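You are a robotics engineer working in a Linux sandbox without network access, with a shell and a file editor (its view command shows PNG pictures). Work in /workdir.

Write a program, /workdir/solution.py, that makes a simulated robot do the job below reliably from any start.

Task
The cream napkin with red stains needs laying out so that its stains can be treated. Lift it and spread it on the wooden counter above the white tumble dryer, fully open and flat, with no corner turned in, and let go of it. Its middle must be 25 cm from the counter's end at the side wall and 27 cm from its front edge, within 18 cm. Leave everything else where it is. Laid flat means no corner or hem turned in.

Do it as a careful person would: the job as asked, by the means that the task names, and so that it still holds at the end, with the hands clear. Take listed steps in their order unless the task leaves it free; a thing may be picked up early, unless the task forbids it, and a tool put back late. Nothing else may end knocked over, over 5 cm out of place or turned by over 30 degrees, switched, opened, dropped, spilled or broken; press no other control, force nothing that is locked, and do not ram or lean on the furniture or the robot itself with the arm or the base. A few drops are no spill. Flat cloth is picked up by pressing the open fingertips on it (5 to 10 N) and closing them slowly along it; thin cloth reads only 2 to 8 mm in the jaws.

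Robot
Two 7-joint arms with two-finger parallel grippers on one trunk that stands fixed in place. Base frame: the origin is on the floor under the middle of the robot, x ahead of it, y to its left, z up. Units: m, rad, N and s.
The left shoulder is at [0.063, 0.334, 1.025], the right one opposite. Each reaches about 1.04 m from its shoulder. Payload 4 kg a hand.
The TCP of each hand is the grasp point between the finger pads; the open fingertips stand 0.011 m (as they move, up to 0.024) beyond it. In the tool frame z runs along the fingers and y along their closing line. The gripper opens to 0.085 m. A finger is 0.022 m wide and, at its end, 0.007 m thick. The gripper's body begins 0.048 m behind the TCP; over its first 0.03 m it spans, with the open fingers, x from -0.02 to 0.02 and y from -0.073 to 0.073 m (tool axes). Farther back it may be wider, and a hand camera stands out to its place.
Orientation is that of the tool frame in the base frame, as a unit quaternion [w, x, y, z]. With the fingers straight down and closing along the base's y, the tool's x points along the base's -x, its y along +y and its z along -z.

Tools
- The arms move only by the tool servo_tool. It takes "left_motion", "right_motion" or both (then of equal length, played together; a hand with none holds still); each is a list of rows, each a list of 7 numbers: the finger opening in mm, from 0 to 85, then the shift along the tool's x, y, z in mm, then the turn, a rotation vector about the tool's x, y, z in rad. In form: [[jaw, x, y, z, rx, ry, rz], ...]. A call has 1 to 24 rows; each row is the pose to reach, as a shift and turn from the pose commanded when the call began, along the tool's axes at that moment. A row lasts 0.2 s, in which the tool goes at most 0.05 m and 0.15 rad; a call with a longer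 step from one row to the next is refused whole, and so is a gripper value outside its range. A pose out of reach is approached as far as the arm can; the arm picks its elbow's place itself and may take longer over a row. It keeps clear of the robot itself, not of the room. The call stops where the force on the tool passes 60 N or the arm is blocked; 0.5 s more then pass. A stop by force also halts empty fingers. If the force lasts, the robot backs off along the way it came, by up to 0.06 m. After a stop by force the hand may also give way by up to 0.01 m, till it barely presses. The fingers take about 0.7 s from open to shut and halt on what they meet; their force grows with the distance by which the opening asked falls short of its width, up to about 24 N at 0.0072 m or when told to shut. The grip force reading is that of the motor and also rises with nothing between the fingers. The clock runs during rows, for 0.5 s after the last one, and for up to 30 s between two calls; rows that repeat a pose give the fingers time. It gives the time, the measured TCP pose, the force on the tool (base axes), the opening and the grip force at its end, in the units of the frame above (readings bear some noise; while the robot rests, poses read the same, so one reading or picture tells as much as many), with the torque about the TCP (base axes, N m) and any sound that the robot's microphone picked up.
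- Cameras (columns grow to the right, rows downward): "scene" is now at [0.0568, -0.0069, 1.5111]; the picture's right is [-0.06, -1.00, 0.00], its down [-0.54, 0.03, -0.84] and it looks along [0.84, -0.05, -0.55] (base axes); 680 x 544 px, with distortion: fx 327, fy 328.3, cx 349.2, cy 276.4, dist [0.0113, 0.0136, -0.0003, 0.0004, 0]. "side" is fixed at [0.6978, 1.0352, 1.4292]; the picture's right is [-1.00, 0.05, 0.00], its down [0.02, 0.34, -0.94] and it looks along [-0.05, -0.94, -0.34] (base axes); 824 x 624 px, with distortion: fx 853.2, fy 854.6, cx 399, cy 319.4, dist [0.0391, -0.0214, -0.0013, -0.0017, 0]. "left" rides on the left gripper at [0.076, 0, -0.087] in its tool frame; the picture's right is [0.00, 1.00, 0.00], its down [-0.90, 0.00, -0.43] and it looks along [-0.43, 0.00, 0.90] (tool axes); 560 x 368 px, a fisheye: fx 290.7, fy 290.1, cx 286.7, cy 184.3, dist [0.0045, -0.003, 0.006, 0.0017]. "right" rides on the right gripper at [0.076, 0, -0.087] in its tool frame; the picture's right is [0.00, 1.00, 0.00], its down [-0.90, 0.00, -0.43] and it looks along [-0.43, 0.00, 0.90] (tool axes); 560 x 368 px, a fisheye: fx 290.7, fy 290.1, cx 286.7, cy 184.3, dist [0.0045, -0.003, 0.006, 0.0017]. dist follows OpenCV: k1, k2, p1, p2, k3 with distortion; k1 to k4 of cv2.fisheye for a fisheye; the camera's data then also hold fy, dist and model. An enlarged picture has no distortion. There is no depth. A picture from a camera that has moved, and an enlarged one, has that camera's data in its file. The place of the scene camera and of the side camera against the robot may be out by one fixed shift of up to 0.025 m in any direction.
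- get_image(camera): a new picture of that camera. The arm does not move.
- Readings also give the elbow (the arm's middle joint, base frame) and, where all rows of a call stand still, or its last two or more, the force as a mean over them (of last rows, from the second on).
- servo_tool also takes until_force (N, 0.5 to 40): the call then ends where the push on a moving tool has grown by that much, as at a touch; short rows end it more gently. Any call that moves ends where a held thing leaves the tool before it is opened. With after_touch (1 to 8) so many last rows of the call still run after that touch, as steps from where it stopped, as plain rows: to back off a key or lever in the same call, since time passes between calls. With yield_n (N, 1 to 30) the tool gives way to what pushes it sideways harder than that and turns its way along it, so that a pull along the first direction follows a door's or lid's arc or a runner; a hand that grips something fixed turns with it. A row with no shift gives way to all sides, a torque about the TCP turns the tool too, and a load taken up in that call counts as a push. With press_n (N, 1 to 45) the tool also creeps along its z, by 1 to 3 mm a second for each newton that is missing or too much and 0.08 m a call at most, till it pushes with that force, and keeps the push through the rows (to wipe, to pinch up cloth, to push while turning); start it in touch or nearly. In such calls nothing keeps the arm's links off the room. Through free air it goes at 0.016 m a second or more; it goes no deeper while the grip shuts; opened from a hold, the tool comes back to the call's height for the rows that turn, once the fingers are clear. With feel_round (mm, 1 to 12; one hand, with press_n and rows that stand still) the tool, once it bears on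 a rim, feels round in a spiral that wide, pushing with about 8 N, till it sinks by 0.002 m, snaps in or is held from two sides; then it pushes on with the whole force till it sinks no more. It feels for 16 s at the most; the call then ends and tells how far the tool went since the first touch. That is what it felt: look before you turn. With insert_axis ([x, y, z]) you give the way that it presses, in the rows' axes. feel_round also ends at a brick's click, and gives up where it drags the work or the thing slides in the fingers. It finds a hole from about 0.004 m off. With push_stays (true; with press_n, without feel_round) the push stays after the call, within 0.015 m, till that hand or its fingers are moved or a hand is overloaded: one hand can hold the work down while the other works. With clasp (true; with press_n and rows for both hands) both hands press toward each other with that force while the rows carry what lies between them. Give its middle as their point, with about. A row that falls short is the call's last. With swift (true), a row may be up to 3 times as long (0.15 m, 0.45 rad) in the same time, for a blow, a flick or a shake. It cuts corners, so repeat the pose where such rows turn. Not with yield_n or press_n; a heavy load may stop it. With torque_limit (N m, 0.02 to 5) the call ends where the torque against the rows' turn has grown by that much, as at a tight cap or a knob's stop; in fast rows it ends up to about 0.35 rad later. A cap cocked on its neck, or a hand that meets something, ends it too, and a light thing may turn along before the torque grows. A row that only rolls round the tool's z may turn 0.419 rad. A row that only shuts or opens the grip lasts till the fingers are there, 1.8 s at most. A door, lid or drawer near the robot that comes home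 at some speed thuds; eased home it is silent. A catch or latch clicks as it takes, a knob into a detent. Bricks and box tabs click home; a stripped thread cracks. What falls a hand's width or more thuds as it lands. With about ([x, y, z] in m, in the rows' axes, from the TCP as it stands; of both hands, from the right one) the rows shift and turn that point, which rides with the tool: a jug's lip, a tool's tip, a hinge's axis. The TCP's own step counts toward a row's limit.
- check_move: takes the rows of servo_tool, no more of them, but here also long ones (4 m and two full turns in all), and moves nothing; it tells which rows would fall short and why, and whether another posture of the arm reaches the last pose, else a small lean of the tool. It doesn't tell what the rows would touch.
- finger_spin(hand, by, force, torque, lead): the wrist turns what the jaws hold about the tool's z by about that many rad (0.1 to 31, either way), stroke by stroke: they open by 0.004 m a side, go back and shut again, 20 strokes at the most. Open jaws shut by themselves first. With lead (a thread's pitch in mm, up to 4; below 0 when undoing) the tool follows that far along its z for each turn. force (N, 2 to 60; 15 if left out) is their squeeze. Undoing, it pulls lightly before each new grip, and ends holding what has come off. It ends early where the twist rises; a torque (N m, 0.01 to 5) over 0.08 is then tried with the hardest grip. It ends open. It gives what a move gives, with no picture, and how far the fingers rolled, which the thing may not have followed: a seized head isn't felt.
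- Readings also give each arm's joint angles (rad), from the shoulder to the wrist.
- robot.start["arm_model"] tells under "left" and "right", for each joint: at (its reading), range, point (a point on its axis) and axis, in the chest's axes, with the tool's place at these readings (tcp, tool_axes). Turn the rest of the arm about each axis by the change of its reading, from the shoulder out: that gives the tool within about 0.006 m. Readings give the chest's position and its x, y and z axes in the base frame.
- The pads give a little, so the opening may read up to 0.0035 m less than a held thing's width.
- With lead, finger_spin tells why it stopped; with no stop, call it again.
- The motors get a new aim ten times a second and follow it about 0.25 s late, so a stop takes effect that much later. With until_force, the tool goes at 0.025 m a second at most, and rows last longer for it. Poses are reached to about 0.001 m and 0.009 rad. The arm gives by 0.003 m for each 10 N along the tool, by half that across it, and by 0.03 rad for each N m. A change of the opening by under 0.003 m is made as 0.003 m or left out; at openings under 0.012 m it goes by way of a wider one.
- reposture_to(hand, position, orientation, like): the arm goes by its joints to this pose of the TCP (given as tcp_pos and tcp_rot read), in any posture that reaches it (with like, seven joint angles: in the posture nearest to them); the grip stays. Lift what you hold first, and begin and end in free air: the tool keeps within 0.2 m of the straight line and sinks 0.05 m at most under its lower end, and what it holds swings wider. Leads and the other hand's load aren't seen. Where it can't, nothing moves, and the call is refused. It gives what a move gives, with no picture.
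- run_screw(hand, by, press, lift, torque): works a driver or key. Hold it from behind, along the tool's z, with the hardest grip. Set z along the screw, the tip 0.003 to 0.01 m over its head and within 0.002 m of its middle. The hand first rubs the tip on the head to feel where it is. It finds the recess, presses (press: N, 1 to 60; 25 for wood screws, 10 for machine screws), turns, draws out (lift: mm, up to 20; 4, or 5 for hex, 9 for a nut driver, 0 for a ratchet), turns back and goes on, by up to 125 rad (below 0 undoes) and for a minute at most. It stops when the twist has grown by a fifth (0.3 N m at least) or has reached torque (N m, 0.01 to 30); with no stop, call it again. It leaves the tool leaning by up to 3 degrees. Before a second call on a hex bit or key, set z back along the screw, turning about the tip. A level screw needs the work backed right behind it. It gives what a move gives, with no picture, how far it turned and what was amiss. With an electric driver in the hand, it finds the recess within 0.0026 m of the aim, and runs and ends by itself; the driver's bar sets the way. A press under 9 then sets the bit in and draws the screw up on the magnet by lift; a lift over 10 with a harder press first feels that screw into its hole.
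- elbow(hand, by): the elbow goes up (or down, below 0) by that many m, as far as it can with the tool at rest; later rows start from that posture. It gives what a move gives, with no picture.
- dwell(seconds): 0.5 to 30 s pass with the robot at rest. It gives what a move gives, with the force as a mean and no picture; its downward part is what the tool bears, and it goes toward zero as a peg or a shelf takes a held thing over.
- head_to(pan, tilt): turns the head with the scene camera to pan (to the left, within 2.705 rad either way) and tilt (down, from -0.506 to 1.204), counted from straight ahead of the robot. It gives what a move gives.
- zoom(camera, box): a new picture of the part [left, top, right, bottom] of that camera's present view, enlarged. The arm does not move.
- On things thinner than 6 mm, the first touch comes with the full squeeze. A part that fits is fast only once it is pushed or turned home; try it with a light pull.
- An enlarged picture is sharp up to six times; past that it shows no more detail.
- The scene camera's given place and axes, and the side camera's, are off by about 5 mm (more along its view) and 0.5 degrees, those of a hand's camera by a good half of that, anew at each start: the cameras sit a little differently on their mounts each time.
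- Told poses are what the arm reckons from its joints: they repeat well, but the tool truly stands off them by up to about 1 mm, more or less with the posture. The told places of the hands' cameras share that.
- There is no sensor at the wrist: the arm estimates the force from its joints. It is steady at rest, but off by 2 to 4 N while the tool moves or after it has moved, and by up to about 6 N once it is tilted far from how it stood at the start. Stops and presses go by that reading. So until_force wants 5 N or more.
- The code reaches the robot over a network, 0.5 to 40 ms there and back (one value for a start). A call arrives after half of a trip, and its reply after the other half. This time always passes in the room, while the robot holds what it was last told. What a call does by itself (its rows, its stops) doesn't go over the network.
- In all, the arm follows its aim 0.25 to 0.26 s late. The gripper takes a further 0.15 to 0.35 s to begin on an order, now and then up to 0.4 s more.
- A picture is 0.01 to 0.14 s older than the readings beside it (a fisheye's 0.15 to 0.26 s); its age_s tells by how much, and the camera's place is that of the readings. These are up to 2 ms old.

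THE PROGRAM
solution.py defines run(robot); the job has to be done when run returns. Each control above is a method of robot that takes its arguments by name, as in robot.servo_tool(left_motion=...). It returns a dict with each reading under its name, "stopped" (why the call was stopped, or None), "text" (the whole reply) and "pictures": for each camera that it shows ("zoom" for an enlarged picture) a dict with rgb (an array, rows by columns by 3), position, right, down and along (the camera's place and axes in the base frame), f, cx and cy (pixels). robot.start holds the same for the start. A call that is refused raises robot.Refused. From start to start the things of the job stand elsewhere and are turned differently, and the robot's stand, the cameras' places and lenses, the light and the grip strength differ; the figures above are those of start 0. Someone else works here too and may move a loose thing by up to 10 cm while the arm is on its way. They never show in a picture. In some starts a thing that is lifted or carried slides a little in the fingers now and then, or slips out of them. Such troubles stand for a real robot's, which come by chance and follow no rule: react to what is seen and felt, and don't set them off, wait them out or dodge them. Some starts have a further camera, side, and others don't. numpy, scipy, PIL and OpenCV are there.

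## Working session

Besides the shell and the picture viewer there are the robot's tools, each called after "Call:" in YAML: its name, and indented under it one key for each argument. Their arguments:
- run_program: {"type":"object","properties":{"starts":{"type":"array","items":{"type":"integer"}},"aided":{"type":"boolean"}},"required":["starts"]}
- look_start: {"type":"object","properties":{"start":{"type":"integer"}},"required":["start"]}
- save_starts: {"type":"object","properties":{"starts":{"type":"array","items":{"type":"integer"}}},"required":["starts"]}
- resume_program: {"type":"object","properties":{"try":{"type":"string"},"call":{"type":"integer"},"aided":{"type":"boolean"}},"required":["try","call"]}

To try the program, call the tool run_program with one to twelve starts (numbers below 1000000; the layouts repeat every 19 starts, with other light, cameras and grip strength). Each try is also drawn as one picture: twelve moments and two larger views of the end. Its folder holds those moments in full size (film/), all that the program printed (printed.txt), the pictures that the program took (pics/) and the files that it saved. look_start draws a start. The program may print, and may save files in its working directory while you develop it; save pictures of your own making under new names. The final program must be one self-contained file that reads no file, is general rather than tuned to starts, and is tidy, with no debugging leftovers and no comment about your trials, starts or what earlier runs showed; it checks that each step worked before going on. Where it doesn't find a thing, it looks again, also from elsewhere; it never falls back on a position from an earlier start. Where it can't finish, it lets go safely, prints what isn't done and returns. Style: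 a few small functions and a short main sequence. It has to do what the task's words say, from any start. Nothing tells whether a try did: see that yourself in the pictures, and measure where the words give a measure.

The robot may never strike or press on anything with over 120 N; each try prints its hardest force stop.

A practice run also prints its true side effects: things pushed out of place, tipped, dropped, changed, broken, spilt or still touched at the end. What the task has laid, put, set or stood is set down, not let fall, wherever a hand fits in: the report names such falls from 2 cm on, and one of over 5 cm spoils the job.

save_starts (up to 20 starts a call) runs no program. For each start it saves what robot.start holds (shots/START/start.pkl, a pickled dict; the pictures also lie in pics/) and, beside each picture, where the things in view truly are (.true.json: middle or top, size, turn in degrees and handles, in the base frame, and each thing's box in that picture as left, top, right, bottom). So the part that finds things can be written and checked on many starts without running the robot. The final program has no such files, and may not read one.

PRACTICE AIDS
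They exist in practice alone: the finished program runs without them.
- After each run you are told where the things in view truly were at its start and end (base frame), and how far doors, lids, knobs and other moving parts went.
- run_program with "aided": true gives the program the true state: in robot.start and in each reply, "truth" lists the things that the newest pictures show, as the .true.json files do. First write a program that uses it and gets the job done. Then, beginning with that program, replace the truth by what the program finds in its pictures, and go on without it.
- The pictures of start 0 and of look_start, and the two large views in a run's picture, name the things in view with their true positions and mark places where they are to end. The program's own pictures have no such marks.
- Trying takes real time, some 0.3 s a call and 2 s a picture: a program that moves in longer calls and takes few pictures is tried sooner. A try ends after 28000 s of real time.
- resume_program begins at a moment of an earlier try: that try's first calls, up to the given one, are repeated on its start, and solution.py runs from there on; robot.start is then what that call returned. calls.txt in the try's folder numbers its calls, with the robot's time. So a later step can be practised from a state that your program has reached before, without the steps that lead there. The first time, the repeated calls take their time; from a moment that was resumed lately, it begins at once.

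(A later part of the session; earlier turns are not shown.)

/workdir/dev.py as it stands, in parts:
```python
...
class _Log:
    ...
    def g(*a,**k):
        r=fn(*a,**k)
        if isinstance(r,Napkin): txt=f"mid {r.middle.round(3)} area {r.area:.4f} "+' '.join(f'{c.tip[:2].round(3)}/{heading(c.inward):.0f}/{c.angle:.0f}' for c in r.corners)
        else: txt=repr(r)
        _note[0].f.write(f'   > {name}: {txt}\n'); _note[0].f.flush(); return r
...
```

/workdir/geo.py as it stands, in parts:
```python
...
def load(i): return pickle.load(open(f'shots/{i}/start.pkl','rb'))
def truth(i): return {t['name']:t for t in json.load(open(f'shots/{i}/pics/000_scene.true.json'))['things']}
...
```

```bash
cd /workdir; cut -c1-200 runs/006_start14/log.txt | grep -v get_image | sed -n 18,200p; ls runs/*/ | head -60
```

```text
   > find_napkin: mid [0.721 0.211 0.917] area 0.0837 [0.59 0.06]/51/86 [0.875 0.083]/144/83 [0.86 0.37]/-128/77 [0.58  0.352]/-42/79
   > near_corners: {'left': Corner(tip=array([0.58 , 0.352, 0.917]), inward=array([ 0.741, -0.671,  0.   ]), angle=np.float64(78.85473811708901)), 'right': Corner(tip=array([0.59 , 0.06 , 0.917]), inw
#9 [25.5] move<pinch<g servo_tool {} stop=None
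     l 0.611 0.324 0.997 F 0.8 1.5 -0.5 w 0.0851 el 0.28 0.29 1.38 q 0.2 0.6 0.5 1.3 -0.4 1.3 1.0
     r 0.614 0.091 0.998 F -0.1 -0.3 0.3 w 0.0851 el 0.34 -0.14 1.28 q 0.6 0.9 -0.0 0.6 -0.0 1.5 0.3
     T [0.728, 0.213, 0.91] top 0.912 open 1.0 [[0.873, 0.38, 0.911], [0.572, 0.358, 0.911], [0.587, 0.055, 0.911], [0.889, 0.077, 0.911]]
#10 [26.3] pinch<g elbow {'hand': 'right', 'by': 0.15} stop=None
     l 0.610 0.323 0.997 F 0.4 1.9 -0.2 w 0.0851 el 0.28 0.29 1.38 q 0.2 0.6 0.5 1.3 -0.4 1.3 1.0
     r 0.614 0.091 0.997 F -0.7 0.0 0.0 w 0.0851 el 0.34 -0.14 1.28 q 0.6 0.9 -0.0 0.6 -0.0 1.5 0.3
     T [0.728, 0.213, 0.91] top 0.912 open 1.0 [[0.873, 0.38, 0.911], [0.572, 0.358, 0.911], [0.587, 0.055, 0.911], [0.889, 0.077, 0.911]]
   > drift: array([0.002, 0.   , 0.   ])
   > drift: array([0.004, 0.002, 0.   ])
#13 [28.0] slide<pinch<g servo_tool {} stop=None
     l 0.612 0.326 0.958 F 1.8 2.7 0.2 w 0.0403 el 0.29 0.29 1.37 q 0.2 0.6 0.5 1.4 -0.4 1.2 1.1
     r 0.620 0.093 0.957 F -1.0 0.3 -0.3 w 0.04 el 0.34 -0.14 1.27 q 0.6 0.9 -0.0 0.7 -0.0 1.4 0.3
     T [0.728, 0.213, 0.91] top 0.912 open 1.0 [[0.873, 0.38, 0.911], [0.572, 0.358, 0.911], [0.587, 0.055, 0.911], [0.889, 0.077, 0.911]]
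#14 [30.3] slide<pinch<g servo_tool {'until_force': 5} stop=stopped in row 9 (left hand): the force on the tool changed by as much as was asked; the commanded pose now lies on the row's line, as far a
     l 0.612 0.325 0.935 F 1.7 0.4 -0.4 w 0.0403 el 0.30 0.29 1.37 q 0.2 0.6 0.4 1.4 -0.4 1.1 1.1
     T [0.728, 0.213, 0.91] top 0.912 open 1.0 [[0.873, 0.38, 0.911], [0.572, 0.358, 0.911], [0.587, 0.055, 0.911], [0.889, 0.077, 0.911]]
#15 [32.6] slide<pinch<g servo_tool {'until_force': 5} stop=stopped in row 9 (right hand): the force on the tool changed by as much as was asked; the commanded pose now lies on the row's line, as far 
     r 0.620 0.093 0.934 F -0.8 0.4 0.8 w 0.04 el 0.34 -0.14 1.27 q 0.6 1.0 -0.0 0.7 -0.0 1.3 0.3
     T [0.728, 0.213, 0.91] top 0.912 open 1.0 [[0.873, 0.38, 0.911], [0.572, 0.358, 0.911], [0.587, 0.055, 0.911], [0.889, 0.077, 0.911]]
   > drift: array([ 0.006, -0.002,  0.   ])
   > drift: array([0.006, 0.004, 0.   ])
#18 [34.0] slide<pinch<g servo_tool {'press_n': 7} stop=None
     l 0.613 0.325 0.934 F 0.2 1.9 6.1 w 0.0409 el 0.30 0.29 1.37 q 0.2 0.6 0.4 1.4 -0.4 1.1 1.1
     r 0.620 0.094 0.934 F -1.6 -1.5 7.0 w 0.0403 el 0.34 -0.14 1.27 q 0.6 1.0 -0.0 0.7 -0.0 1.3 0.3
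     T [0.728, 0.213, 0.911] top 0.913 open 1.0 [[0.873, 0.38, 0.911], [0.572, 0.358, 0.911], [0.588, 0.056, 0.911], [0.889, 0.077, 0.911]]
#19 [49.5] slide<pinch<g servo_tool {'press_n': 7} stop=None
     l 0.614 0.324 0.936 F 0.0 0.9 7.8 w 0.002 el 0.30 0.29 1.37 q 0.2 0.6 0.4 1.4 -0.4 1.1 1.1
     r 0.620 0.096 0.935 F -2.0 2.0 7.0 w 0.0016 el 0.34 -0.14 1.27 q 0.6 0.9 -0.0 0.7 -0.0 1.3 0.3
     T [0.721, 0.214, 0.913] top 0.937 open 0.89 [[0.859, 0.382, 0.911], [0.573, 0.342, 0.914], [0.584, 0.072, 0.93], [0.875, 0.078, 0.911]]
#20 [50.8] slide<pinch<g servo_tool {} stop=None
     l 0.613 0.324 0.960 F -0.5 -3.1 -2.5 w 0.002 el 0.29 0.29 1.37 q 0.2 0.6 0.4 1.4 -0.4 1.2 1.0
     r 0.620 0.094 0.959 F -0.6 3.0 -0.3 w 0.0016 el 0.34 -0.14 1.27 q 0.6 0.9 -0.0 0.6 -0.0 1.4 0.3
     T [0.72, 0.214, 0.919] top 0.952 open 0.88 [[0.856, 0.383, 0.911], [0.573, 0.338, 0.919], [0.585, 0.066, 0.95], [0.875, 0.079, 0.911]]
   > pinch: True
#21 [54.5] move<carry_and_lay<g servo_tool {} stop=None
     l 0.714 0.318 1.222 F 2.1 1.5 -2.0 w 0.0016 el 0.30 0.34 1.37 q -0.0 0.6 0.4 0.6 -0.6 1.6 0.8
     r 0.701 0.090 1.222 F -1.8 -0.1 -2.0 w 0.0016 el 0.27 -0.19 1.36 q 0.6 0.6 0.1 0.6 -0.0 1.1 -0.0
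     T [0.738, 0.198, 1.114] top 1.225 open 0.12 [[0.745, 0.351, 0.967], [0.688, 0.324, 1.17], [0.668, 0.083, 1.191], [0.756, 0.049, 0.979]]
#22 [59.8] move<carry_and_lay<g servo_tool {} stop=None
     l 0.690 -0.108 1.223 F 1.5 -1.8 -1.8 w 0.002 el 0.24 0.17 1.37 q 0.8 0.6 0.4 0.8 -0.4 1.0 0.2
     r 0.674 -0.336 1.224 F -1.2 2.0 -0.9 w 0.0016 el 0.25 -0.34 1.40 q -0.0 0.5 0.1 0.8 -0.2 1.5 0.3
     T [0.71, -0.226, 1.114] top 1.221 open 0.1 [[0.724, -0.062, 0.98], [0.679, -0.106, 1.165], [0.635, -0.332, 1.205], [0.712, -0.362, 0.964]]
#23 [63.4] move<carry_and_lay<g servo_tool {} stop=None
     l 0.862 -0.191 1.208 F 1.9 -1.4 -1.9 w 0.002 el 0.34 0.13 1.27 q 0.6 0.9 0.2 0.6 -0.6 0.2 0.4
     r 0.849 -0.418 1.209 F -0.7 2.9 -1.0 w 0.0016 el 0.33 -0.37 1.35 q -0.1 0.7 0.1 0.6 -0.3 1.0 0.2
     T [0.894, -0.308, 1.115] top 1.22 open 0.12 [[0.894, -0.144, 0.983], [0.869, -0.211, 1.155], [0.819, -0.408, 1.178], [0.91, -0.435, 0.963]]
#25 [65.6] move<carry_and_lay<g servo_tool {} stop=None
     l 0.773 -0.184 1.135 F 2.9 -2.3 -1.6 w 0.002 el 0.30 0.12 1.30 q 0.7 0.9 0.4 0.7 -0.5 0.7 0.2
     r 0.759 -0.412 1.132 F -0.8 4.1 -0.7 w 0.0016 el 0.30 -0.35 1.37 q -0.1 0.6 0.2 0.9 -0.2 1.1 0.3
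     T [0.796, -0.302, 1.029] top 1.135 open 0.18 [[0.835, -0.137, 0.911], [0.765, -0.188, 1.076], [0.722, -0.403, 1.11], [0.838, -0.436, 0.911]]
#27 [69.3] move<carry_and_lay<g servo_tool {} stop=None
     l 0.604 -0.172 0.940 F 1.1 -5.0 -1.2 w 0.002 el 0.30 0.07 1.25 q 0.8 1.0 0.4 0.6 -0.4 1.3 0.2
     r 0.588 -0.403 0.939 F -0.2 4.3 -0.2 w 0.0016 el 0.28 -0.37 1.38 q -0.2 0.5 0.1 1.5 -0.1 1.0 0.7
     T [0.688, -0.294, 0.912] top 0.934 open 0.87 [[0.835, -0.136, 0.911], [0.568, -0.153, 0.911], [0.546, -0.414, 0.932], [0.83, -0.44, 0.911]]
   > carry_and_lay: True
#31 [70.7] slide<smooth_out servo_tool {'press_n': 4} stop=None
     l 0.605 -0.173 0.937 F 0.6 -3.9 3.2 w 0.002 el 0.30 0.07 1.25 q 0.8 1.0 0.4 0.6 -0.4 1.3 0.2
     r 0.589 -0.403 0.935 F -1.7 4.8 4.0 w 0.0016 el 0.28 -0.37 1.38 q -0.2 0.5 0.1 1.5 -0.1 1.0 0.7
     T [0.688, -0.294, 0.912] top 0.932 open 0.86 [[0.835, -0.136, 0.911], [0.571, -0.152, 0.912], [0.548, -0.416, 0.93], [0.83, -0.44, 0.911]]
#32 [74.6] slide<smooth_out servo_tool {'press_n': 4} stop=None
     l 0.607 -0.167 0.935 F 0.1 -0.6 4.5 w 0.036 el 0.30 0.07 1.25 q 0.8 1.0 0.4 0.7 -0.4 1.3 0.2
     r 0.589 -0.409 0.934 F -0.4 0.3 4.1 w 0.036 el 0.28 -0.37 1.38 q -0.2 0.6 0.1 1.5 -0.1 1.0 0.7
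     T [0.687, -0.294, 0.912] top 0.925 open 0.91 [[0.836, -0.136, 0.911], [0.564, -0.148, 0.911], [0.55, -0.431, 0.917], [0.83, -0.44, 0.911]]
#33 [77.1] slide<smooth_out servo_tool {'press_n': 4} stop=None
     l 0.581 -0.156 0.935 F 4.1 -0.9 4.6 w 0.036 el 0.28 0.08 1.28 q 0.9 0.9 0.4 0.9 -0.4 1.2 0.3
     r 0.561 -0.416 0.934 F 1.1 2.0 4.2 w 0.036 el 0.26 -0.37 1.39 q -0.2 0.5 0.1 1.6 -0.1 1.0 0.8
     T [0.677, -0.29, 0.911] top 0.92 open 0.98 [[0.836, -0.135, 0.911], [0.539, -0.14, 0.911], [0.53, -0.441, 0.916], [0.823, -0.439, 0.911]]
#34 [78.4] slide<withdraw servo_tool {} stop=None
     l 0.579 -0.155 0.989 F 1.3 0.4 -1.3 w 0.036 el 0.28 0.09 1.29 q 0.9 0.9 0.4 0.7 -0.3 1.4 0.2
     r 0.559 -0.416 0.991 F -1.1 0.8 -0.4 w 0.036 el 0.24 -0.37 1.41 q -0.2 0.4 0.1 1.5 -0.1 1.1 0.7
     T [0.676, -0.288, 0.911] top 0.919 open 0.98 [[0.836, -0.135, 0.911], [0.539, -0.136, 0.911], [0.526, -0.431, 0.916], [0.821, -0.439, 0.911]]
#35 [80.1] slide<withdraw servo_tool {} stop=None
     l 0.579 -0.155 1.049 F 1.4 -0.8 -1.3 w 0.0851 el 0.29 0.09 1.28 q 0.8 0.9 0.4 0.5 -0.3 1.6 0.2
     r 0.559 -0.416 1.051 F -0.6 0.0 -0.3 w 0.0848 el 0.22 -0.37 1.41 q -0.2 0.4 0.1 1.3 -0.1 1.3 0.7
     T [0.676, -0.288, 0.911] top 0.919 open 0.98 [[0.836, -0.135, 0.911], [0.539, -0.136, 0.911], [0.526, -0.431, 0.916], [0.821, -0.439, 0.911]]
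#36 [82.5] move<search servo_tool {} stop=None
     l 0.460 0.099 1.251 F 1.3 1.6 -1.8 w 0.0851 el 0.07 0.35 1.45 q 1.5 -0.1 0.6 1.5 0.6 1.2 -1.0
     r 0.460 -0.302 1.250 F 0.4 -1.8 -1.5 w 0.0848 el -0.06 -0.32 1.43 q -0.1 -0.3 -0.1 1.7 -0.0 1.0 -0.0
     T [0.676, -0.288, 0.911] top 0.919 open 0.98 [[0.836, -0.135, 0.911], [0.539, -0.136, 0.911], [0.526, -0.431, 0.916], [0.821, -0.439, 0.911]]
   > find_napkin: mid [ 0.678 -0.285  0.908] area 0.0842 [ 0.53  -0.425]/43/77 [ 0.815 -0.431]/139/81 [ 0.828 -0.136]/-135/73 [ 0.544 -0.135]/-43/86
   > lies_flat: np.True_
   > near_corners: {'left': Corner(tip=array([ 0.544, -0.135,  0.908]), inward=array([ 0.733, -0.681,  0.   ]), angle=np.float64(85.79025912780367)), 'right': Corner(tip=array([ 0.53 , -0.425,  0.908]
#39 [85.3] move<pinch<g servo_tool {} stop=None
     l 0.575 -0.159 0.987 F 1.4 0.4 -1.3 w 0.0851 el 0.29 0.07 1.26 q 0.9 1.0 0.4 0.5 -0.3 1.5 0.1
     r 0.559 -0.397 0.988 F 0.5 -0.3 -0.8 w 0.0848 el 0.24 -0.36 1.40 q -0.1 0.4 0.1 1.5 -0.2 1.1 1.0
     T [0.676, -0.288, 0.911] top 0.919 open 0.98 [[0.836, -0.135, 0.911], [0.539, -0.136, 0.911], [0.526, -0.431, 0.916], [0.821, -0.439, 0.911]]
#40 [86.2] pinch<g elbow {'hand': 'right', 'by': 0.15} stop=None
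     l 0.574 -0.159 0.986 F 0.4 0.4 -1.6 w 0.0851 el 0.29 0.07 1.27 q 0.9 1.0 0.4 0.6 -0.3 1.5 0.1
     r 0.559 -0.397 0.988 F -0.1 0.2 -0.5 w 0.0848 el 0.24 -0.36 1.40 q -0.1 0.4 0.1 1.5 -0.2 1.1 1.0
     T [0.676, -0.288, 0.911] top 0.919 open 0.98 [[0.836, -0.135, 0.911], [0.539, -0.136, 0.911], [0.526, -0.431, 0.916], [0.821, -0.439, 0.911]]
   > drift: array([-0.002, -0.004,  0.   ])
   > drift: array([-0.002, -0.002,  0.   ])
#43 [87.9] slide<pinch<g servo_tool {} stop=None
     l 0.572 -0.166 0.950 F 0.7 0.4 -1.7 w 0.04 el 0.29 0.06 1.26 q 0.9 1.0 0.4 0.6 -0.3 1.4 0.1
     r 0.558 -0.399 0.950 F -1.2 0.4 -0.3 w 0.04 el 0.25 -0.37 1.40 q -0.2 0.5 0.1 1.6 -0.2 1.0 1.1
     T [0.676, -0.288, 0.911] top 0.919 open 0.98 [[0.836, -0.135, 0.911], [0.539, -0.136, 0.911], [0.526, -0.431, 0.916], [0.821, -0.439, 0.911]]
#44 [89.7] slide<pinch<g servo_tool {'until_force': 5} stop=stopped in row 7 (left hand): the force on the tool changed by as much as was asked; the commanded pose now lies on the row's line, as far a
     l 0.572 -0.167 0.935 F 2.1 0.5 -0.9 w 0.04 el 0.29 0.06 1.26 q 0.9 1.0 0.4 0.7 -0.3 1.3 0.1
     T [0.676, -0.288, 0.911] top 0.919 open 0.98 [[0.836, -0.135, 0.911], [0.539, -0.136, 0.911], [0.526, -0.431, 0.916], [0.821, -0.439, 0.911]]
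#45 [91.6] slide<pinch<g servo_tool {'until_force': 5} stop=stopped in row 7 (right hand): the force on the tool changed by as much as was asked; the commanded pose now lies on the row's line, as far 
     r 0.558 -0.399 0.934 F 0.0 -0.5 1.1 w 0.04 el 0.26 -0.37 1.39 q -0.2 0.5 0.1 1.6 -0.2 1.0 1.1
     T [0.676, -0.288, 0.911] top 0.919 open 0.98 [[0.836, -0.135, 0.911], [0.539, -0.136, 0.911], [0.526, -0.431, 0.916], [0.821, -0.439, 0.911]]
   > drift: array([ 0.   , -0.004,  0.   ])
   > drift: array([-0.004, -0.002,  0.   ])
#48 [92.9] slide<pinch<g servo_tool {'press_n': 7} stop=None
     l 0.573 -0.167 0.934 F 0.7 1.1 6.9 w 0.0403 el 0.29 0.06 1.26 q 0.9 1.0 0.4 0.7 -0.3 1.3 0.1
     r 0.558 -0.400 0.934 F -0.7 -0.4 6.2 w 0.04 el 0.26 -0.37 1.39 q -0.2 0.5 0.1 1.6 -0.2 1.0 1.1
     T [0.676, -0.288, 0.911] top 0.919 open 0.98 [[0.836, -0.135, 0.911], [0.539, -0.137, 0.911], [0.526, -0.431, 0.916], [0.821, -0.439, 0.911]]
#49 [98.7] slide<pinch<g servo_tool {'press_n': 7} stop=None
     l 0.572 -0.171 0.936 F 2.3 -2.9 7.8 w 0.0016 el 0.29 0.06 1.26 q 0.9 1.0 0.4 0.7 -0.3 1.3 0.1
     r 0.559 -0.396 0.935 F -1.4 3.7 7.3 w 0.002 el 0.26 -0.37 1.39 q -0.2 0.5 0.1 1.6 -0.2 1.0 1.1
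     T [0.671, -0.286, 0.913] top 0.934 open 0.87 [[0.823, -0.133, 0.911], [0.55, -0.138, 0.913], [0.532, -0.418, 0.934], [0.811, -0.437, 0.911]]
#50 [100.0] slide<pinch<g servo_tool {} stop=None
     l 0.572 -0.169 0.958 F 1.1 -1.8 -2.7 w 0.0016 el 0.29 0.07 1.26 q 0.9 1.0 0.4 0.6 -0.3 1.4 0.1
     r 0.558 -0.397 0.960 F -0.8 3.4 -0.4 w 0.002 el 0.25 -0.37 1.40 q -0.2 0.5 0.1 1.5 -0.2 1.1 1.1
     T [0.671, -0.286, 0.919] top 0.956 open 0.86 [[0.821, -0.131, 0.911], [0.547, -0.14, 0.924], [0.53, -0.421, 0.954], [0.811, -0.436, 0.911]]
   > pinch: True
#51 [104.0] move<carry_and_lay<g servo_tool {} stop=None
     l 0.683 -0.177 1.223 F 2.4 -2.3 -2.9 w 0.0016 el 0.24 0.13 1.35 q 0.9 0.7 0.4 0.7 -0.3 1.0 -0.0
     r 0.669 -0.405 1.225 F -0.6 2.3 -0.6 w 0.002 el 0.27 -0.36 1.39 q -0.1 0.5 0.2 0.6 -0.2 1.6 0.3
     T [0.707, -0.287, 1.12] top 1.228 open 0.12 [[0.688, -0.136, 0.987], [0.685, -0.162, 1.173], [0.635, -0.411, 1.21], [0.709, -0.415, 0.967]]
#52 [106.9] move<carry_and_lay<g servo_tool {} stop=None
     l 0.862 -0.189 1.209 F 1.9 -1.5 -1.9 w 0.0016 el 0.34 0.14 1.27 q 0.6 0.9 0.2 0.6 -0.5 0.2 0.4
     r 0.849 -0.417 1.208 F -1.6 3.5 -0.8 w 0.002 el 0.33 -0.36 1.35 q -0.1 0.7 0.2 0.6 -0.3 1.0 0.3
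     T [0.895, -0.299, 1.119] top 1.226 open 0.14 [[0.884, -0.172, 0.985], [0.881, -0.188, 1.161], [0.823, -0.42, 1.181], [0.906, -0.417, 0.963]]
#54 [109.0] move<carry_and_lay<g servo_tool {} stop=None
     l 0.773 -0.184 1.134 F 2.1 -0.6 -1.6 w 0.0016 el 0.30 0.12 1.30 q 0.7 0.9 0.4 0.7 -0.4 0.7 0.1
     r 0.760 -0.411 1.133 F 0.5 2.1 -0.6 w 0.002 el 0.30 -0.35 1.37 q -0.1 0.6 0.2 0.9 -0.3 1.2 0.3
     T [0.801, -0.296, 1.034] top 1.141 open 0.18 [[0.8, -0.144, 0.911], [0.778, -0.171, 1.084], [0.728, -0.414, 1.114], [0.841, -0.423, 0.911]]
#56 [112.8] move<carry_and_lay<g servo_tool {} stop=None
     l 0.603 -0.174 0.938 F -0.8 -1.9 2.5 w 0.0016 el 0.30 0.08 1.26 q 0.8 1.0 0.3 0.7 -0.3 1.3 0.2
     r 0.588 -0.402 0.936 F -1.0 2.8 -1.1 w 0.002 el 0.28 -0.36 1.39 q -0.1 0.5 0.1 1.5 -0.2 1.0 0.8
     T [0.693, -0.293, 0.915] top 0.937 open 0.74 [[0.787, -0.138, 0.911], [0.584, -0.142, 0.91], [0.555, -0.419, 0.93], [0.841, -0.425, 0.911]]
   > carry_and_lay: True
#60 [114.1] slide<smooth_out servo_tool {'press_n': 4} stop=None
     l 0.604 -0.174 0.938 F -0.3 -2.3 3.3 w 0.0016 el 0.30 0.08 1.26 q 0.8 1.0 0.3 0.7 -0.3 1.3 0.2
     r 0.589 -0.402 0.936 F -1.5 2.9 4.4 w 0.002 el 0.28 -0.36 1.38 q -0.1 0.5 0.1 1.5 -0.2 1.0 0.8
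     T [0.694, -0.294, 0.915] top 0.937 open 0.74 [[0.786, -0.138, 0.911], [0.584, -0.142, 0.91], [0.555, -0.418, 0.929], [0.841, -0.425, 0.911]]
#61 [122.0] slide<smooth_out servo_tool {'press_n': 4} stop=None
     l 0.605 -0.170 0.935 F -0.2 -0.1 3.7 w 0.036 el 0.30 0.08 1.26 q 0.8 1.0 0.3 0.7 -0.3 1.2 0.2
     r 0.589 -0.408 0.934 F 0.4 0.4 3.3 w 0.0364 el 0.28 -0.36 1.38 q -0.1 0.5 0.1 1.5 -0.2 1.0 0.8
     T [0.693, -0.296, 0.915] top 0.937 open 0.8 [[0.787, -0.138, 0.911], [0.578, -0.146, 0.92], [0.556, -0.428, 0.918], [0.845, -0.424, 0.911]]
#62 [124.6] slide<smooth_out servo_tool {'press_n': 4} stop=None
     l 0.580 -0.159 0.935 F 3.7 -0.6 6.4 w 0.0364 el 0.28 0.09 1.29 q 0.9 0.9 0.3 0.9 -0.3 1.1 0.2
     r 0.561 -0.415 0.934 F 0.7 1.9 6.4 w 0.0364 el 0.26 -0.37 1.39 q -0.2 0.5 0.1 1.6 -0.2 1.0 0.8
     T [0.679, -0.291, 0.913] top 0.936 open 0.91 [[0.797, -0.131, 0.911], [0.549, -0.137, 0.916], [0.534, -0.437, 0.916], [0.833, -0.429, 0.911]]
#63 [125.9] slide<withdraw servo_tool {} stop=None
     l 0.579 -0.158 0.990 F 2.0 1.6 -1.3 w 0.036 el 0.28 0.09 1.30 q 0.8 0.9 0.3 0.8 -0.3 1.3 0.2
     r 0.561 -0.415 0.992 F -0.7 0.2 -0.8 w 0.0364 el 0.23 -0.36 1.41 q -0.1 0.4 0.1 1.5 -0.1 1.1 0.8
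     T [0.678, -0.289, 0.913] top 0.936 open 0.91 [[0.798, -0.131, 0.911], [0.549, -0.134, 0.911], [0.532, -0.433, 0.915], [0.832, -0.429, 0.911]]
#64 [127.6] slide<withdraw servo_tool {} stop=None
     l 0.578 -0.159 1.050 F 2.9 0.9 -1.0 w 0.0851 el 0.29 0.10 1.29 q 0.8 0.9 0.3 0.5 -0.3 1.5 0.2
     r 0.560 -0.415 1.051 F -0.8 -0.2 -0.1 w 0.0851 el 0.22 -0.36 1.41 q -0.1 0.4 0.1 1.4 -0.1 1.3 0.7
     T [0.678, -0.289, 0.913] top 0.936 open 0.91 [[0.798, -0.131, 0.911], [0.549, -0.134, 0.911], [0.532, -0.433, 0.915], [0.832, -0.429, 0.911]]
#65 [130.0] move<search servo_tool {} stop=None
     l 0.461 0.100 1.250 F 1.1 0.3 -1.8 w 0.0851 el 0.06 0.35 1.45 q 1.4 -0.1 0.6 1.5 0.6 1.2 -1.0
     r 0.461 -0.301 1.250 F -0.3 0.2 -0.8 w 0.0851 el -0.05 -0.33 1.43 q -0.0 -0.3 -0.1 1.7 0.0 1.0 -0.1
     T [0.678, -0.289, 0.913] top 0.936 open 0.91 [[0.798, -0.131, 0.911], [0.549, -0.134, 0.911], [0.532, -0.433, 0.915], [0.832, -0.429, 0.911]]
   > find_napkin: mid [ 0.681 -0.294  0.909] area 0.0785 [ 0.537 -0.426]/43/77 [ 0.824 -0.426]/141/86 [ 0.798 -0.134]/-115/77 [ 0.552 -0.136]/-49/81
   > lies_flat: False
runs/002_start0/:
calls.txt
film.png
printed.txt
solution.py

runs/003_start0/:
calls.txt
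film.png
printed.txt
solution.py

runs/004_start1/:
calls.txt
film.png
printed.txt
solution.py

runs/004_start10/:
calls.txt
film.png
printed.txt
solution.py

runs/004_start11/:
calls.txt
film.png
printed.txt
solution.py

runs/004_start12/:
calls.txt
film.png
printed.txt
solution.py

runs/004_start2/:
calls.txt
film.png
printed.txt
solution.py

runs/004_start3/:
calls.txt
film.png
printed.txt
solution.py

runs/004_start4/:
calls.txt
film.png
printed.txt
solution.py

runs/004_start5/:
calls.txt
film.png
printed.txt
solution.py
```

```bash
cd /workdir; cat kin.py; python3 -c "
import pickle
s=pickle.load(open('shots/0/start.pkl','rb'))
import json
for h in ('left','right'):
    m=s['arm_model'][h]
    print(h,m)
"; python3 -c "
import json
for t in json.load(open('shots/0/pics/000_scene.true.json'))['things']: print(t)
"
```

```text
from geo import *
from scipy.optimize import least_squares
def fk(m,q,chest=np.array([0,0,1.0248])):
    R=np.eye(3); t=np.zeros(3); pts=[]
    for p,a,q0,qi in zip(m['point'],m['axis'],m['at'],q):
        p=np.array(p); a=np.array(a); a=a/np.linalg.norm(a)
        pts.append(R@p+t+chest)
        Ri=Rot.from_rotvec(a*(qi-q0)).as_matrix()
        t=t+R@(p-Ri@p); R=R@Ri
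    return R@np.array(m['tcp'])+t+chest,R@np.array(m['tool_axes']).T,pts
def ori(yaw,tilt,flip=False):
    R=Rot.from_euler('z',yaw,degrees=True)*Rot.from_euler('y',180-tilt,degrees=True)
    if flip: R=R*Rot.from_euler('z',np.pi)
    return R.as_matrix()
def ik(m,p,R,q0):
    lo,hi=np.array(m['range']).T
    def f(q):
        pp,RR,_=fk(m,q)
        return np.r_[pp-p,0.3*Rot.from_matrix(RR@R.T).as_rotvec(),0.003*(q-q0)]
    s=least_squares(f,np.clip(q0,lo+1e-3,hi-1e-3),bounds=(lo,hi))
    return s.x,np.linalg.norm(s.fun[:6])
left {'at': [0.5983, 0.23911, -0.13945, 1.12068, 0.03334, 1.78442, 2.41431], 'range': [[-3.05433, 3.05433], [-2.19911, 2.19911], [-3.05433, 3.05433], [0.03491, 2.53073], [-3.05433, 3.05433], [-2.04204, 2.04204], [-3.05433, 3.05433]], 'point': [[0.06, 0.33, -0.1284], [0.063, 0.3344, 0.0], [0.1078, 0.3117, 0.2044], [0.1447, 0.2789, 0.409], [0.2927, 0.1388, 0.4533], [0.3699, 0.0699, 0.4757], [0.3697, 0.0698, 0.3083]], 'axis': [[0.0, 0.0, -1.0], [0.5632, 0.8263, 0.0], [0.1957, -0.1334, 0.9716], [0.6693, 0.7422, -0.0329], [0.7305, -0.6493, 0.2115], [0.6644, 0.7474, -0.0003], [-0.0006, 0.0001, -1.0]], 'slides': [False, False, False, False, False, False, False], 'tcp': [0.3696, 0.0698, 0.1662], 'tool_axes': [[-1.0, -0.0006, 0.0006], [-0.0006, 1.0, 0.0001], [-0.0006, 0.0001, -1.0]]}
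right {'at': [0.46077, -0.0473, 0.00035, 1.41058, 0.00052, 1.77709, 2.681], 'range': [[-3.05433, 3.05433], [-2.19911, 2.19911], [-3.05433, 3.05433], [0.03491, 2.53073], [-3.05433, 3.05433], [-2.04204, 2.04204], [-3.05433, 3.05433]], 'point': [[0.06, -0.33, -0.1284], [0.0624, -0.3348, 0.0], [0.0563, -0.345, 0.2101], [0.0446, -0.3437, 0.4203], [0.2244, -0.2473, 0.4632], [0.3172, -0.2011, 0.4851], [0.3174, -0.2009, 0.3176]], 'axis': [[0.0, 0.0, 1.0], [-0.4447, 0.8957, 0.0], [0.0424, 0.021, -0.9989], [-0.4444, 0.8958, 0.0], [-0.8766, -0.4349, -0.2061], [-0.4443, 0.8959, -0.0005], [-0.0013, -0.0001, 1.0]], 'slides': [False, False, False, False, False, False, False], 'tcp': [0.3176, -0.2009, 0.1756], 'tool_axes': [[-1.0, 0.0003, -0.0013], [0.0003, 1.0, 0.0001], [0.0013, 0.0001, -1.0]]}
{'name': 'stained napkin', 'centre': [0.722, 0.229, 0.91], 'corners': [[0.59, 0.063, 0.911], [0.891, 0.102, 0.911], [0.858, 0.404, 0.911], [0.558, 0.365, 0.911]], 'top_z': 0.912, 'own_corners': [[0.858, 0.404, 0.911], [0.558, 0.365, 0.911], [0.59, 0.063, 0.911], [0.891, 0.102, 0.911]], 'lies_open': 1.0, 'box': [170, 305, 307, 390]}
{'name': 'folding space', 'top': [0.771, -0.341, 0.91], 'size': [0.38, 0.44], 'yaw': -90.0}
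```

View /workdir/runs/006_start14/film.png

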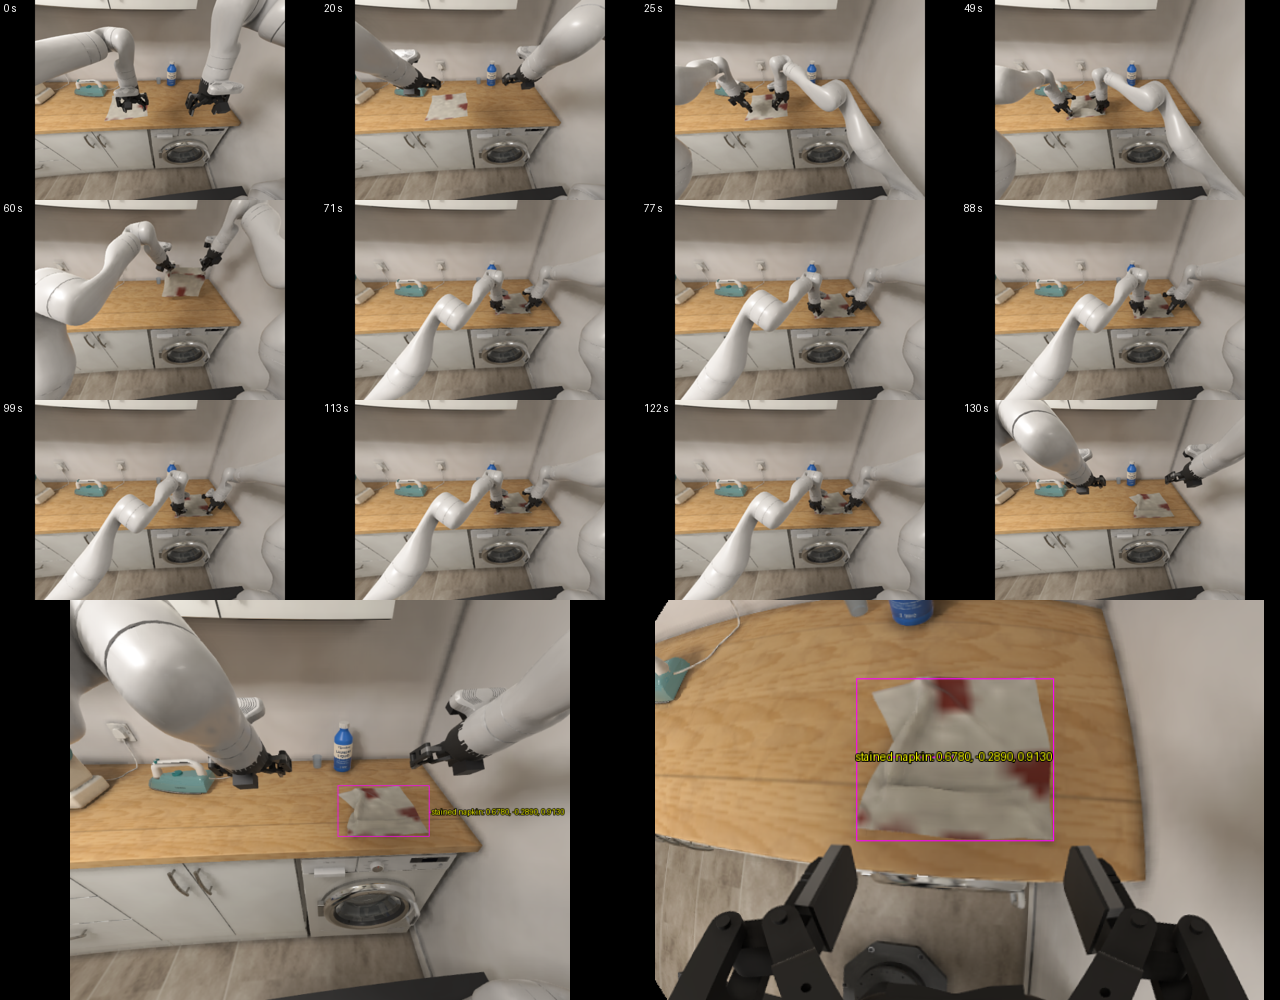

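```bash
cd /workdir; for s in 11 15; do grep -E "^#|  T " runs/006_start$s/log.txt | grep -v get_image | cut -c1-170 | grep -A1 -E "carry|smooth|withdraw" | grep -v '^--' | paste - - | sed -e 's/servo_tool.*stop=None//' -e 's/[][,]//g' | awk '{$2="";print}' ; done; python3 - <<'E'
from geo import *
for i in range(19):
    t=truth(i); g=t['folding space']; print(i,g['top'][:2],g['yaw'],t['stained napkin']['centre'][:2], 'side' in load(i)['pictures'])
E
```

```text
#21  move<carry_and_lay<g T 0.708 0.339 1.115 top 1.231 open 0.12 0.692 0.482 0.96 0.641 0.454 1.184 0.667 0.221 1.183 0.716 0.203 0.98
#22  move<carry_and_lay<g T 0.749 -0.087 1.113 top 1.222 open 0.12 0.742 0.069 0.972 0.689 0.022 1.181 0.688 -0.204 1.195 0.769 -0.225 0.965
#23  move<carry_and_lay<g T 0.944 -0.141 1.111 top 1.22 open 0.13 0.95 0.021 0.976 0.891 -0.045 1.163 0.89 -0.252 1.168 0.987 -0.271 0.963
#25  move<carry_and_lay<g T 0.849 -0.149 1.026 top 1.134 open 0.23 0.863 0.019 0.911 0.789 -0.042 1.088 0.786 -0.26 1.105 0.928 -0.274 0.912
#27  move<carry_and_lay<g T 0.746 -0.155 0.913 top 0.933 open 0.87 0.867 0.024 0.911 0.599 -0.04 0.91 0.615 -0.298 0.928 0.91 -0.277 0.912
#31  slide<smooth_out T 0.746 -0.155 0.913 top 0.933 open 0.87 0.867 0.024 0.911 0.601 -0.039 0.91 0.615 -0.298 0.927 0.91 -0.277 0.912
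#32  slide<smooth_out T 0.745 -0.157 0.913 top 0.933 open 0.92 0.867 0.024 0.911 0.603 -0.031 0.911 0.622 -0.319 0.911 0.913 -0.276 0.912
#33  slide<smooth_out T 0.735 -0.159 0.911 top 0.923 open 1.0 0.868 0.019 0.911 0.571 -0.029 0.911 0.607 -0.326 0.921 0.904 -0.283 0.912
#34  slide<withdraw T 0.733 -0.16 0.911 top 0.918 open 1.0 0.866 0.018 0.911 0.568 -0.033 0.911 0.604 -0.326 0.916 0.903 -0.284 0.912
#35  slide<withdraw T 0.733 -0.16 0.911 top 0.918 open 1.0 0.866 0.018 0.911 0.568 -0.033 0.911 0.604 -0.326 0.916 0.903 -0.284 0.912
#51  move<carry_and_lay<g T 0.761 -0.166 1.113 top 1.22 open 0.13 0.762 -0.003 0.973 0.703 -0.05 1.174 0.703 -0.274 1.199 0.798 -0.301 0.964
#52  move<carry_and_lay<g T 0.944 -0.142 1.112 top 1.218 open 0.12 0.952 0.019 0.971 0.901 -0.032 1.159 0.893 -0.245 1.173 0.975 -0.279 0.966
#54  move<carry_and_lay<g T 0.849 -0.149 1.026 top 1.133 open 0.21 0.866 0.019 0.911 0.795 -0.032 1.085 0.793 -0.255 1.107 0.922 -0.277 0.912
#56  move<carry_and_lay<g T 0.746 -0.156 0.913 top 0.935 open 0.86 0.871 0.022 0.911 0.608 -0.057 0.913 0.617 -0.295 0.929 0.909 -0.28 0.912
#60  slide<smooth_out T 0.747 -0.156 0.913 top 0.935 open 0.86 0.871 0.022 0.911 0.609 -0.058 0.914 0.618 -0.295 0.927 0.909 -0.28 0.912
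#61  slide<smooth_out T 0.745 -0.157 0.913 top 0.932 open 0.91 0.87 0.022 0.911 0.594 -0.049 0.922 0.623 -0.314 0.914 0.912 -0.279 0.912
#62  slide<smooth_out T 0.727 -0.167 0.911 top 0.922 open 0.99 0.859 0.01 0.911 0.565 -0.037 0.92 0.599 -0.323 0.921 0.897 -0.291 0.912
#63  slide<withdraw T 0.726 -0.169 0.911 top 0.925 open 0.99 0.857 0.009 0.911 0.565 -0.044 0.923 0.597 -0.33 0.916 0.896 -0.292 0.912
#64  slide<withdraw T 0.726 -0.169 0.911 top 0.925 open 0.99 0.857 0.009 0.911 0.565 -0.044 0.923 0.597 -0.33 0.916 0.896 -0.292 0.912
#21  move<carry_and_lay<g T 0.743 0.215 1.116 top 1.23 open 0.11 0.747 0.36 0.96 0.697 0.363 1.197 0.691 0.11 1.183 0.775 0.069 0.984
#22  move<carry_and_lay<g T 0.738 -0.202 1.115 top 1.225 open 0.11 0.733 -0.043 0.971 0.7 -0.06 1.192 0.676 -0.303 1.189 0.745 -0.347 0.971
#23  move<carry_and_lay<g T 0.924 -0.289 1.115 top 1.223 open 0.11 0.954 -0.13 0.978 0.892 -0.164 1.172 0.87 -0.386 1.167 0.954 -0.424 0.968
#25  move<carry_and_lay<g T 0.831 -0.289 1.028 top 1.136 open 0.21 0.862 -0.125 0.911 0.791 -0.152 1.099 0.768 -0.385 1.098 0.887 -0.427 0.911
#27  move<carry_and_lay<g T 0.726 -0.283 0.912 top 0.93 open 0.86 0.869 -0.122 0.911 0.611 -0.133 0.919 0.583 -0.402 0.917 0.873 -0.426 0.911
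#31  slide<smooth_out T 0.726 -0.283 0.912 top 0.928 open 0.86 0.869 -0.122 0.911 0.612 -0.133 0.917 0.584 -0.403 0.915 0.874 -0.426 0.911
#32  slide<smooth_out T 0.726 -0.284 0.912 top 0.926 open 0.92 0.87 -0.122 0.911 0.609 -0.13 0.911 0.59 -0.414 0.917 0.876 -0.426 0.911
#33  slide<smooth_out T 0.718 -0.281 0.911 top 0.921 open 0.99 0.877 -0.128 0.911 0.584 -0.122 0.912 0.568 -0.425 0.918 0.865 -0.432 0.911
#34  slide<withdraw T 0.718 -0.28 0.911 top 0.92 open 0.99 0.878 -0.128 0.911 0.584 -0.122 0.913 0.563 -0.419 0.911 0.863 -0.432 0.911
#35  slide<withdraw T 0.718 -0.28 0.911 top 0.92 open 0.99 0.878 -0.128 0.911 0.584 -0.122 0.913 0.563 -0.419 0.911 0.863 -0.432 0.911
#51  move<carry_and_lay<g T 0.74 -0.273 1.115 top 1.224 open 0.14 0.727 -0.112 0.979 0.691 -0.145 1.195 0.673 -0.393 1.204 0.757 -0.408 0.962
#52  move<carry_and_lay<g T 0.924 -0.283 1.116 top 1.222 open 0.14 0.9 -0.134 0.978 0.881 -0.163 1.175 0.863 -0.397 1.18 0.952 -0.414 0.966
#54  move<carry_and_lay<g T 0.829 -0.28 1.029 top 1.137 open 0.21 0.826 -0.12 0.911 0.783 -0.151 1.107 0.765 -0.397 1.111 0.886 -0.412 0.911
#56  move<carry_and_lay<g T 0.725 -0.276 0.912 top 0.934 open 0.86 0.865 -0.11 0.911 0.606 -0.139 0.928 0.59 -0.411 0.93 0.876 -0.414 0.911
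#60  slide<smooth_out T 0.726 -0.276 0.912 top 0.932 open 0.86 0.865 -0.11 0.911 0.607 -0.14 0.927 0.591 -0.411 0.928 0.876 -0.414 0.911
#61  slide<smooth_out T 0.725 -0.277 0.912 top 0.927 open 0.91 0.865 -0.11 0.911 0.602 -0.133 0.911 0.588 -0.42 0.911 0.878 -0.414 0.911
#62  slide<smooth_out T 0.717 -0.274 0.911 top 0.925 open 0.99 0.869 -0.113 0.911 0.574 -0.127 0.911 0.574 -0.427 0.924 0.87 -0.417 0.911
#63  slide<withdraw T 0.717 -0.273 0.911 top 0.921 open 0.99 0.87 -0.113 0.911 0.575 -0.125 0.911 0.57 -0.42 0.92 0.869 -0.417 0.911
#64  slide<withdraw T 0.717 -0.273 0.911 top 0.921 open 0.99 0.87 -0.113 0.911 0.575 -0.125 0.911 0.57 -0.42 0.92 0.869 -0.417 0.911
0 [0.771, -0.341] -90.0 [0.722, 0.229] True
1 [0.756, -0.317] -92.0 [0.727, 0.254] True
2 [0.797, -0.33] -90.0 [0.749, 0.239] True
3 [0.798, -0.235] -83.0 [0.682, 0.324] True
4 [0.794, -0.248] -87.0 [0.709, 0.317] True
5 [0.747, -0.358] -96.0 [0.758, 0.213] True
6 [0.77, -0.265] -91.0 [0.727, 0.305] True
7 [0.783, -0.288] -89.0 [0.72, 0.28] True
8 [0.806, -0.255] -85.0 [0.709, 0.308] True
9 [0.783, -0.252] -88.0 [0.716, 0.315] True
10 [0.772, -0.34] -93.0 [0.752, 0.231] True
11 [0.803, -0.206] -85.0 [0.701, 0.356] True
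12 [0.741, -0.394] -94.0 [0.726, 0.177] True
13 [0.735, -0.359] -96.0 [0.747, 0.212] True
14 [0.745, -0.359] -93.0 [0.728, 0.213] True
15 [0.778, -0.336] -91.0 [0.735, 0.234] True
16 [0.77, -0.33] -93.0 [0.747, 0.24] True
17 [0.739, -0.372] -93.0 [0.72, 0.198] True
18 [0.783, -0.247] -86.0 [0.695, 0.318] True
```

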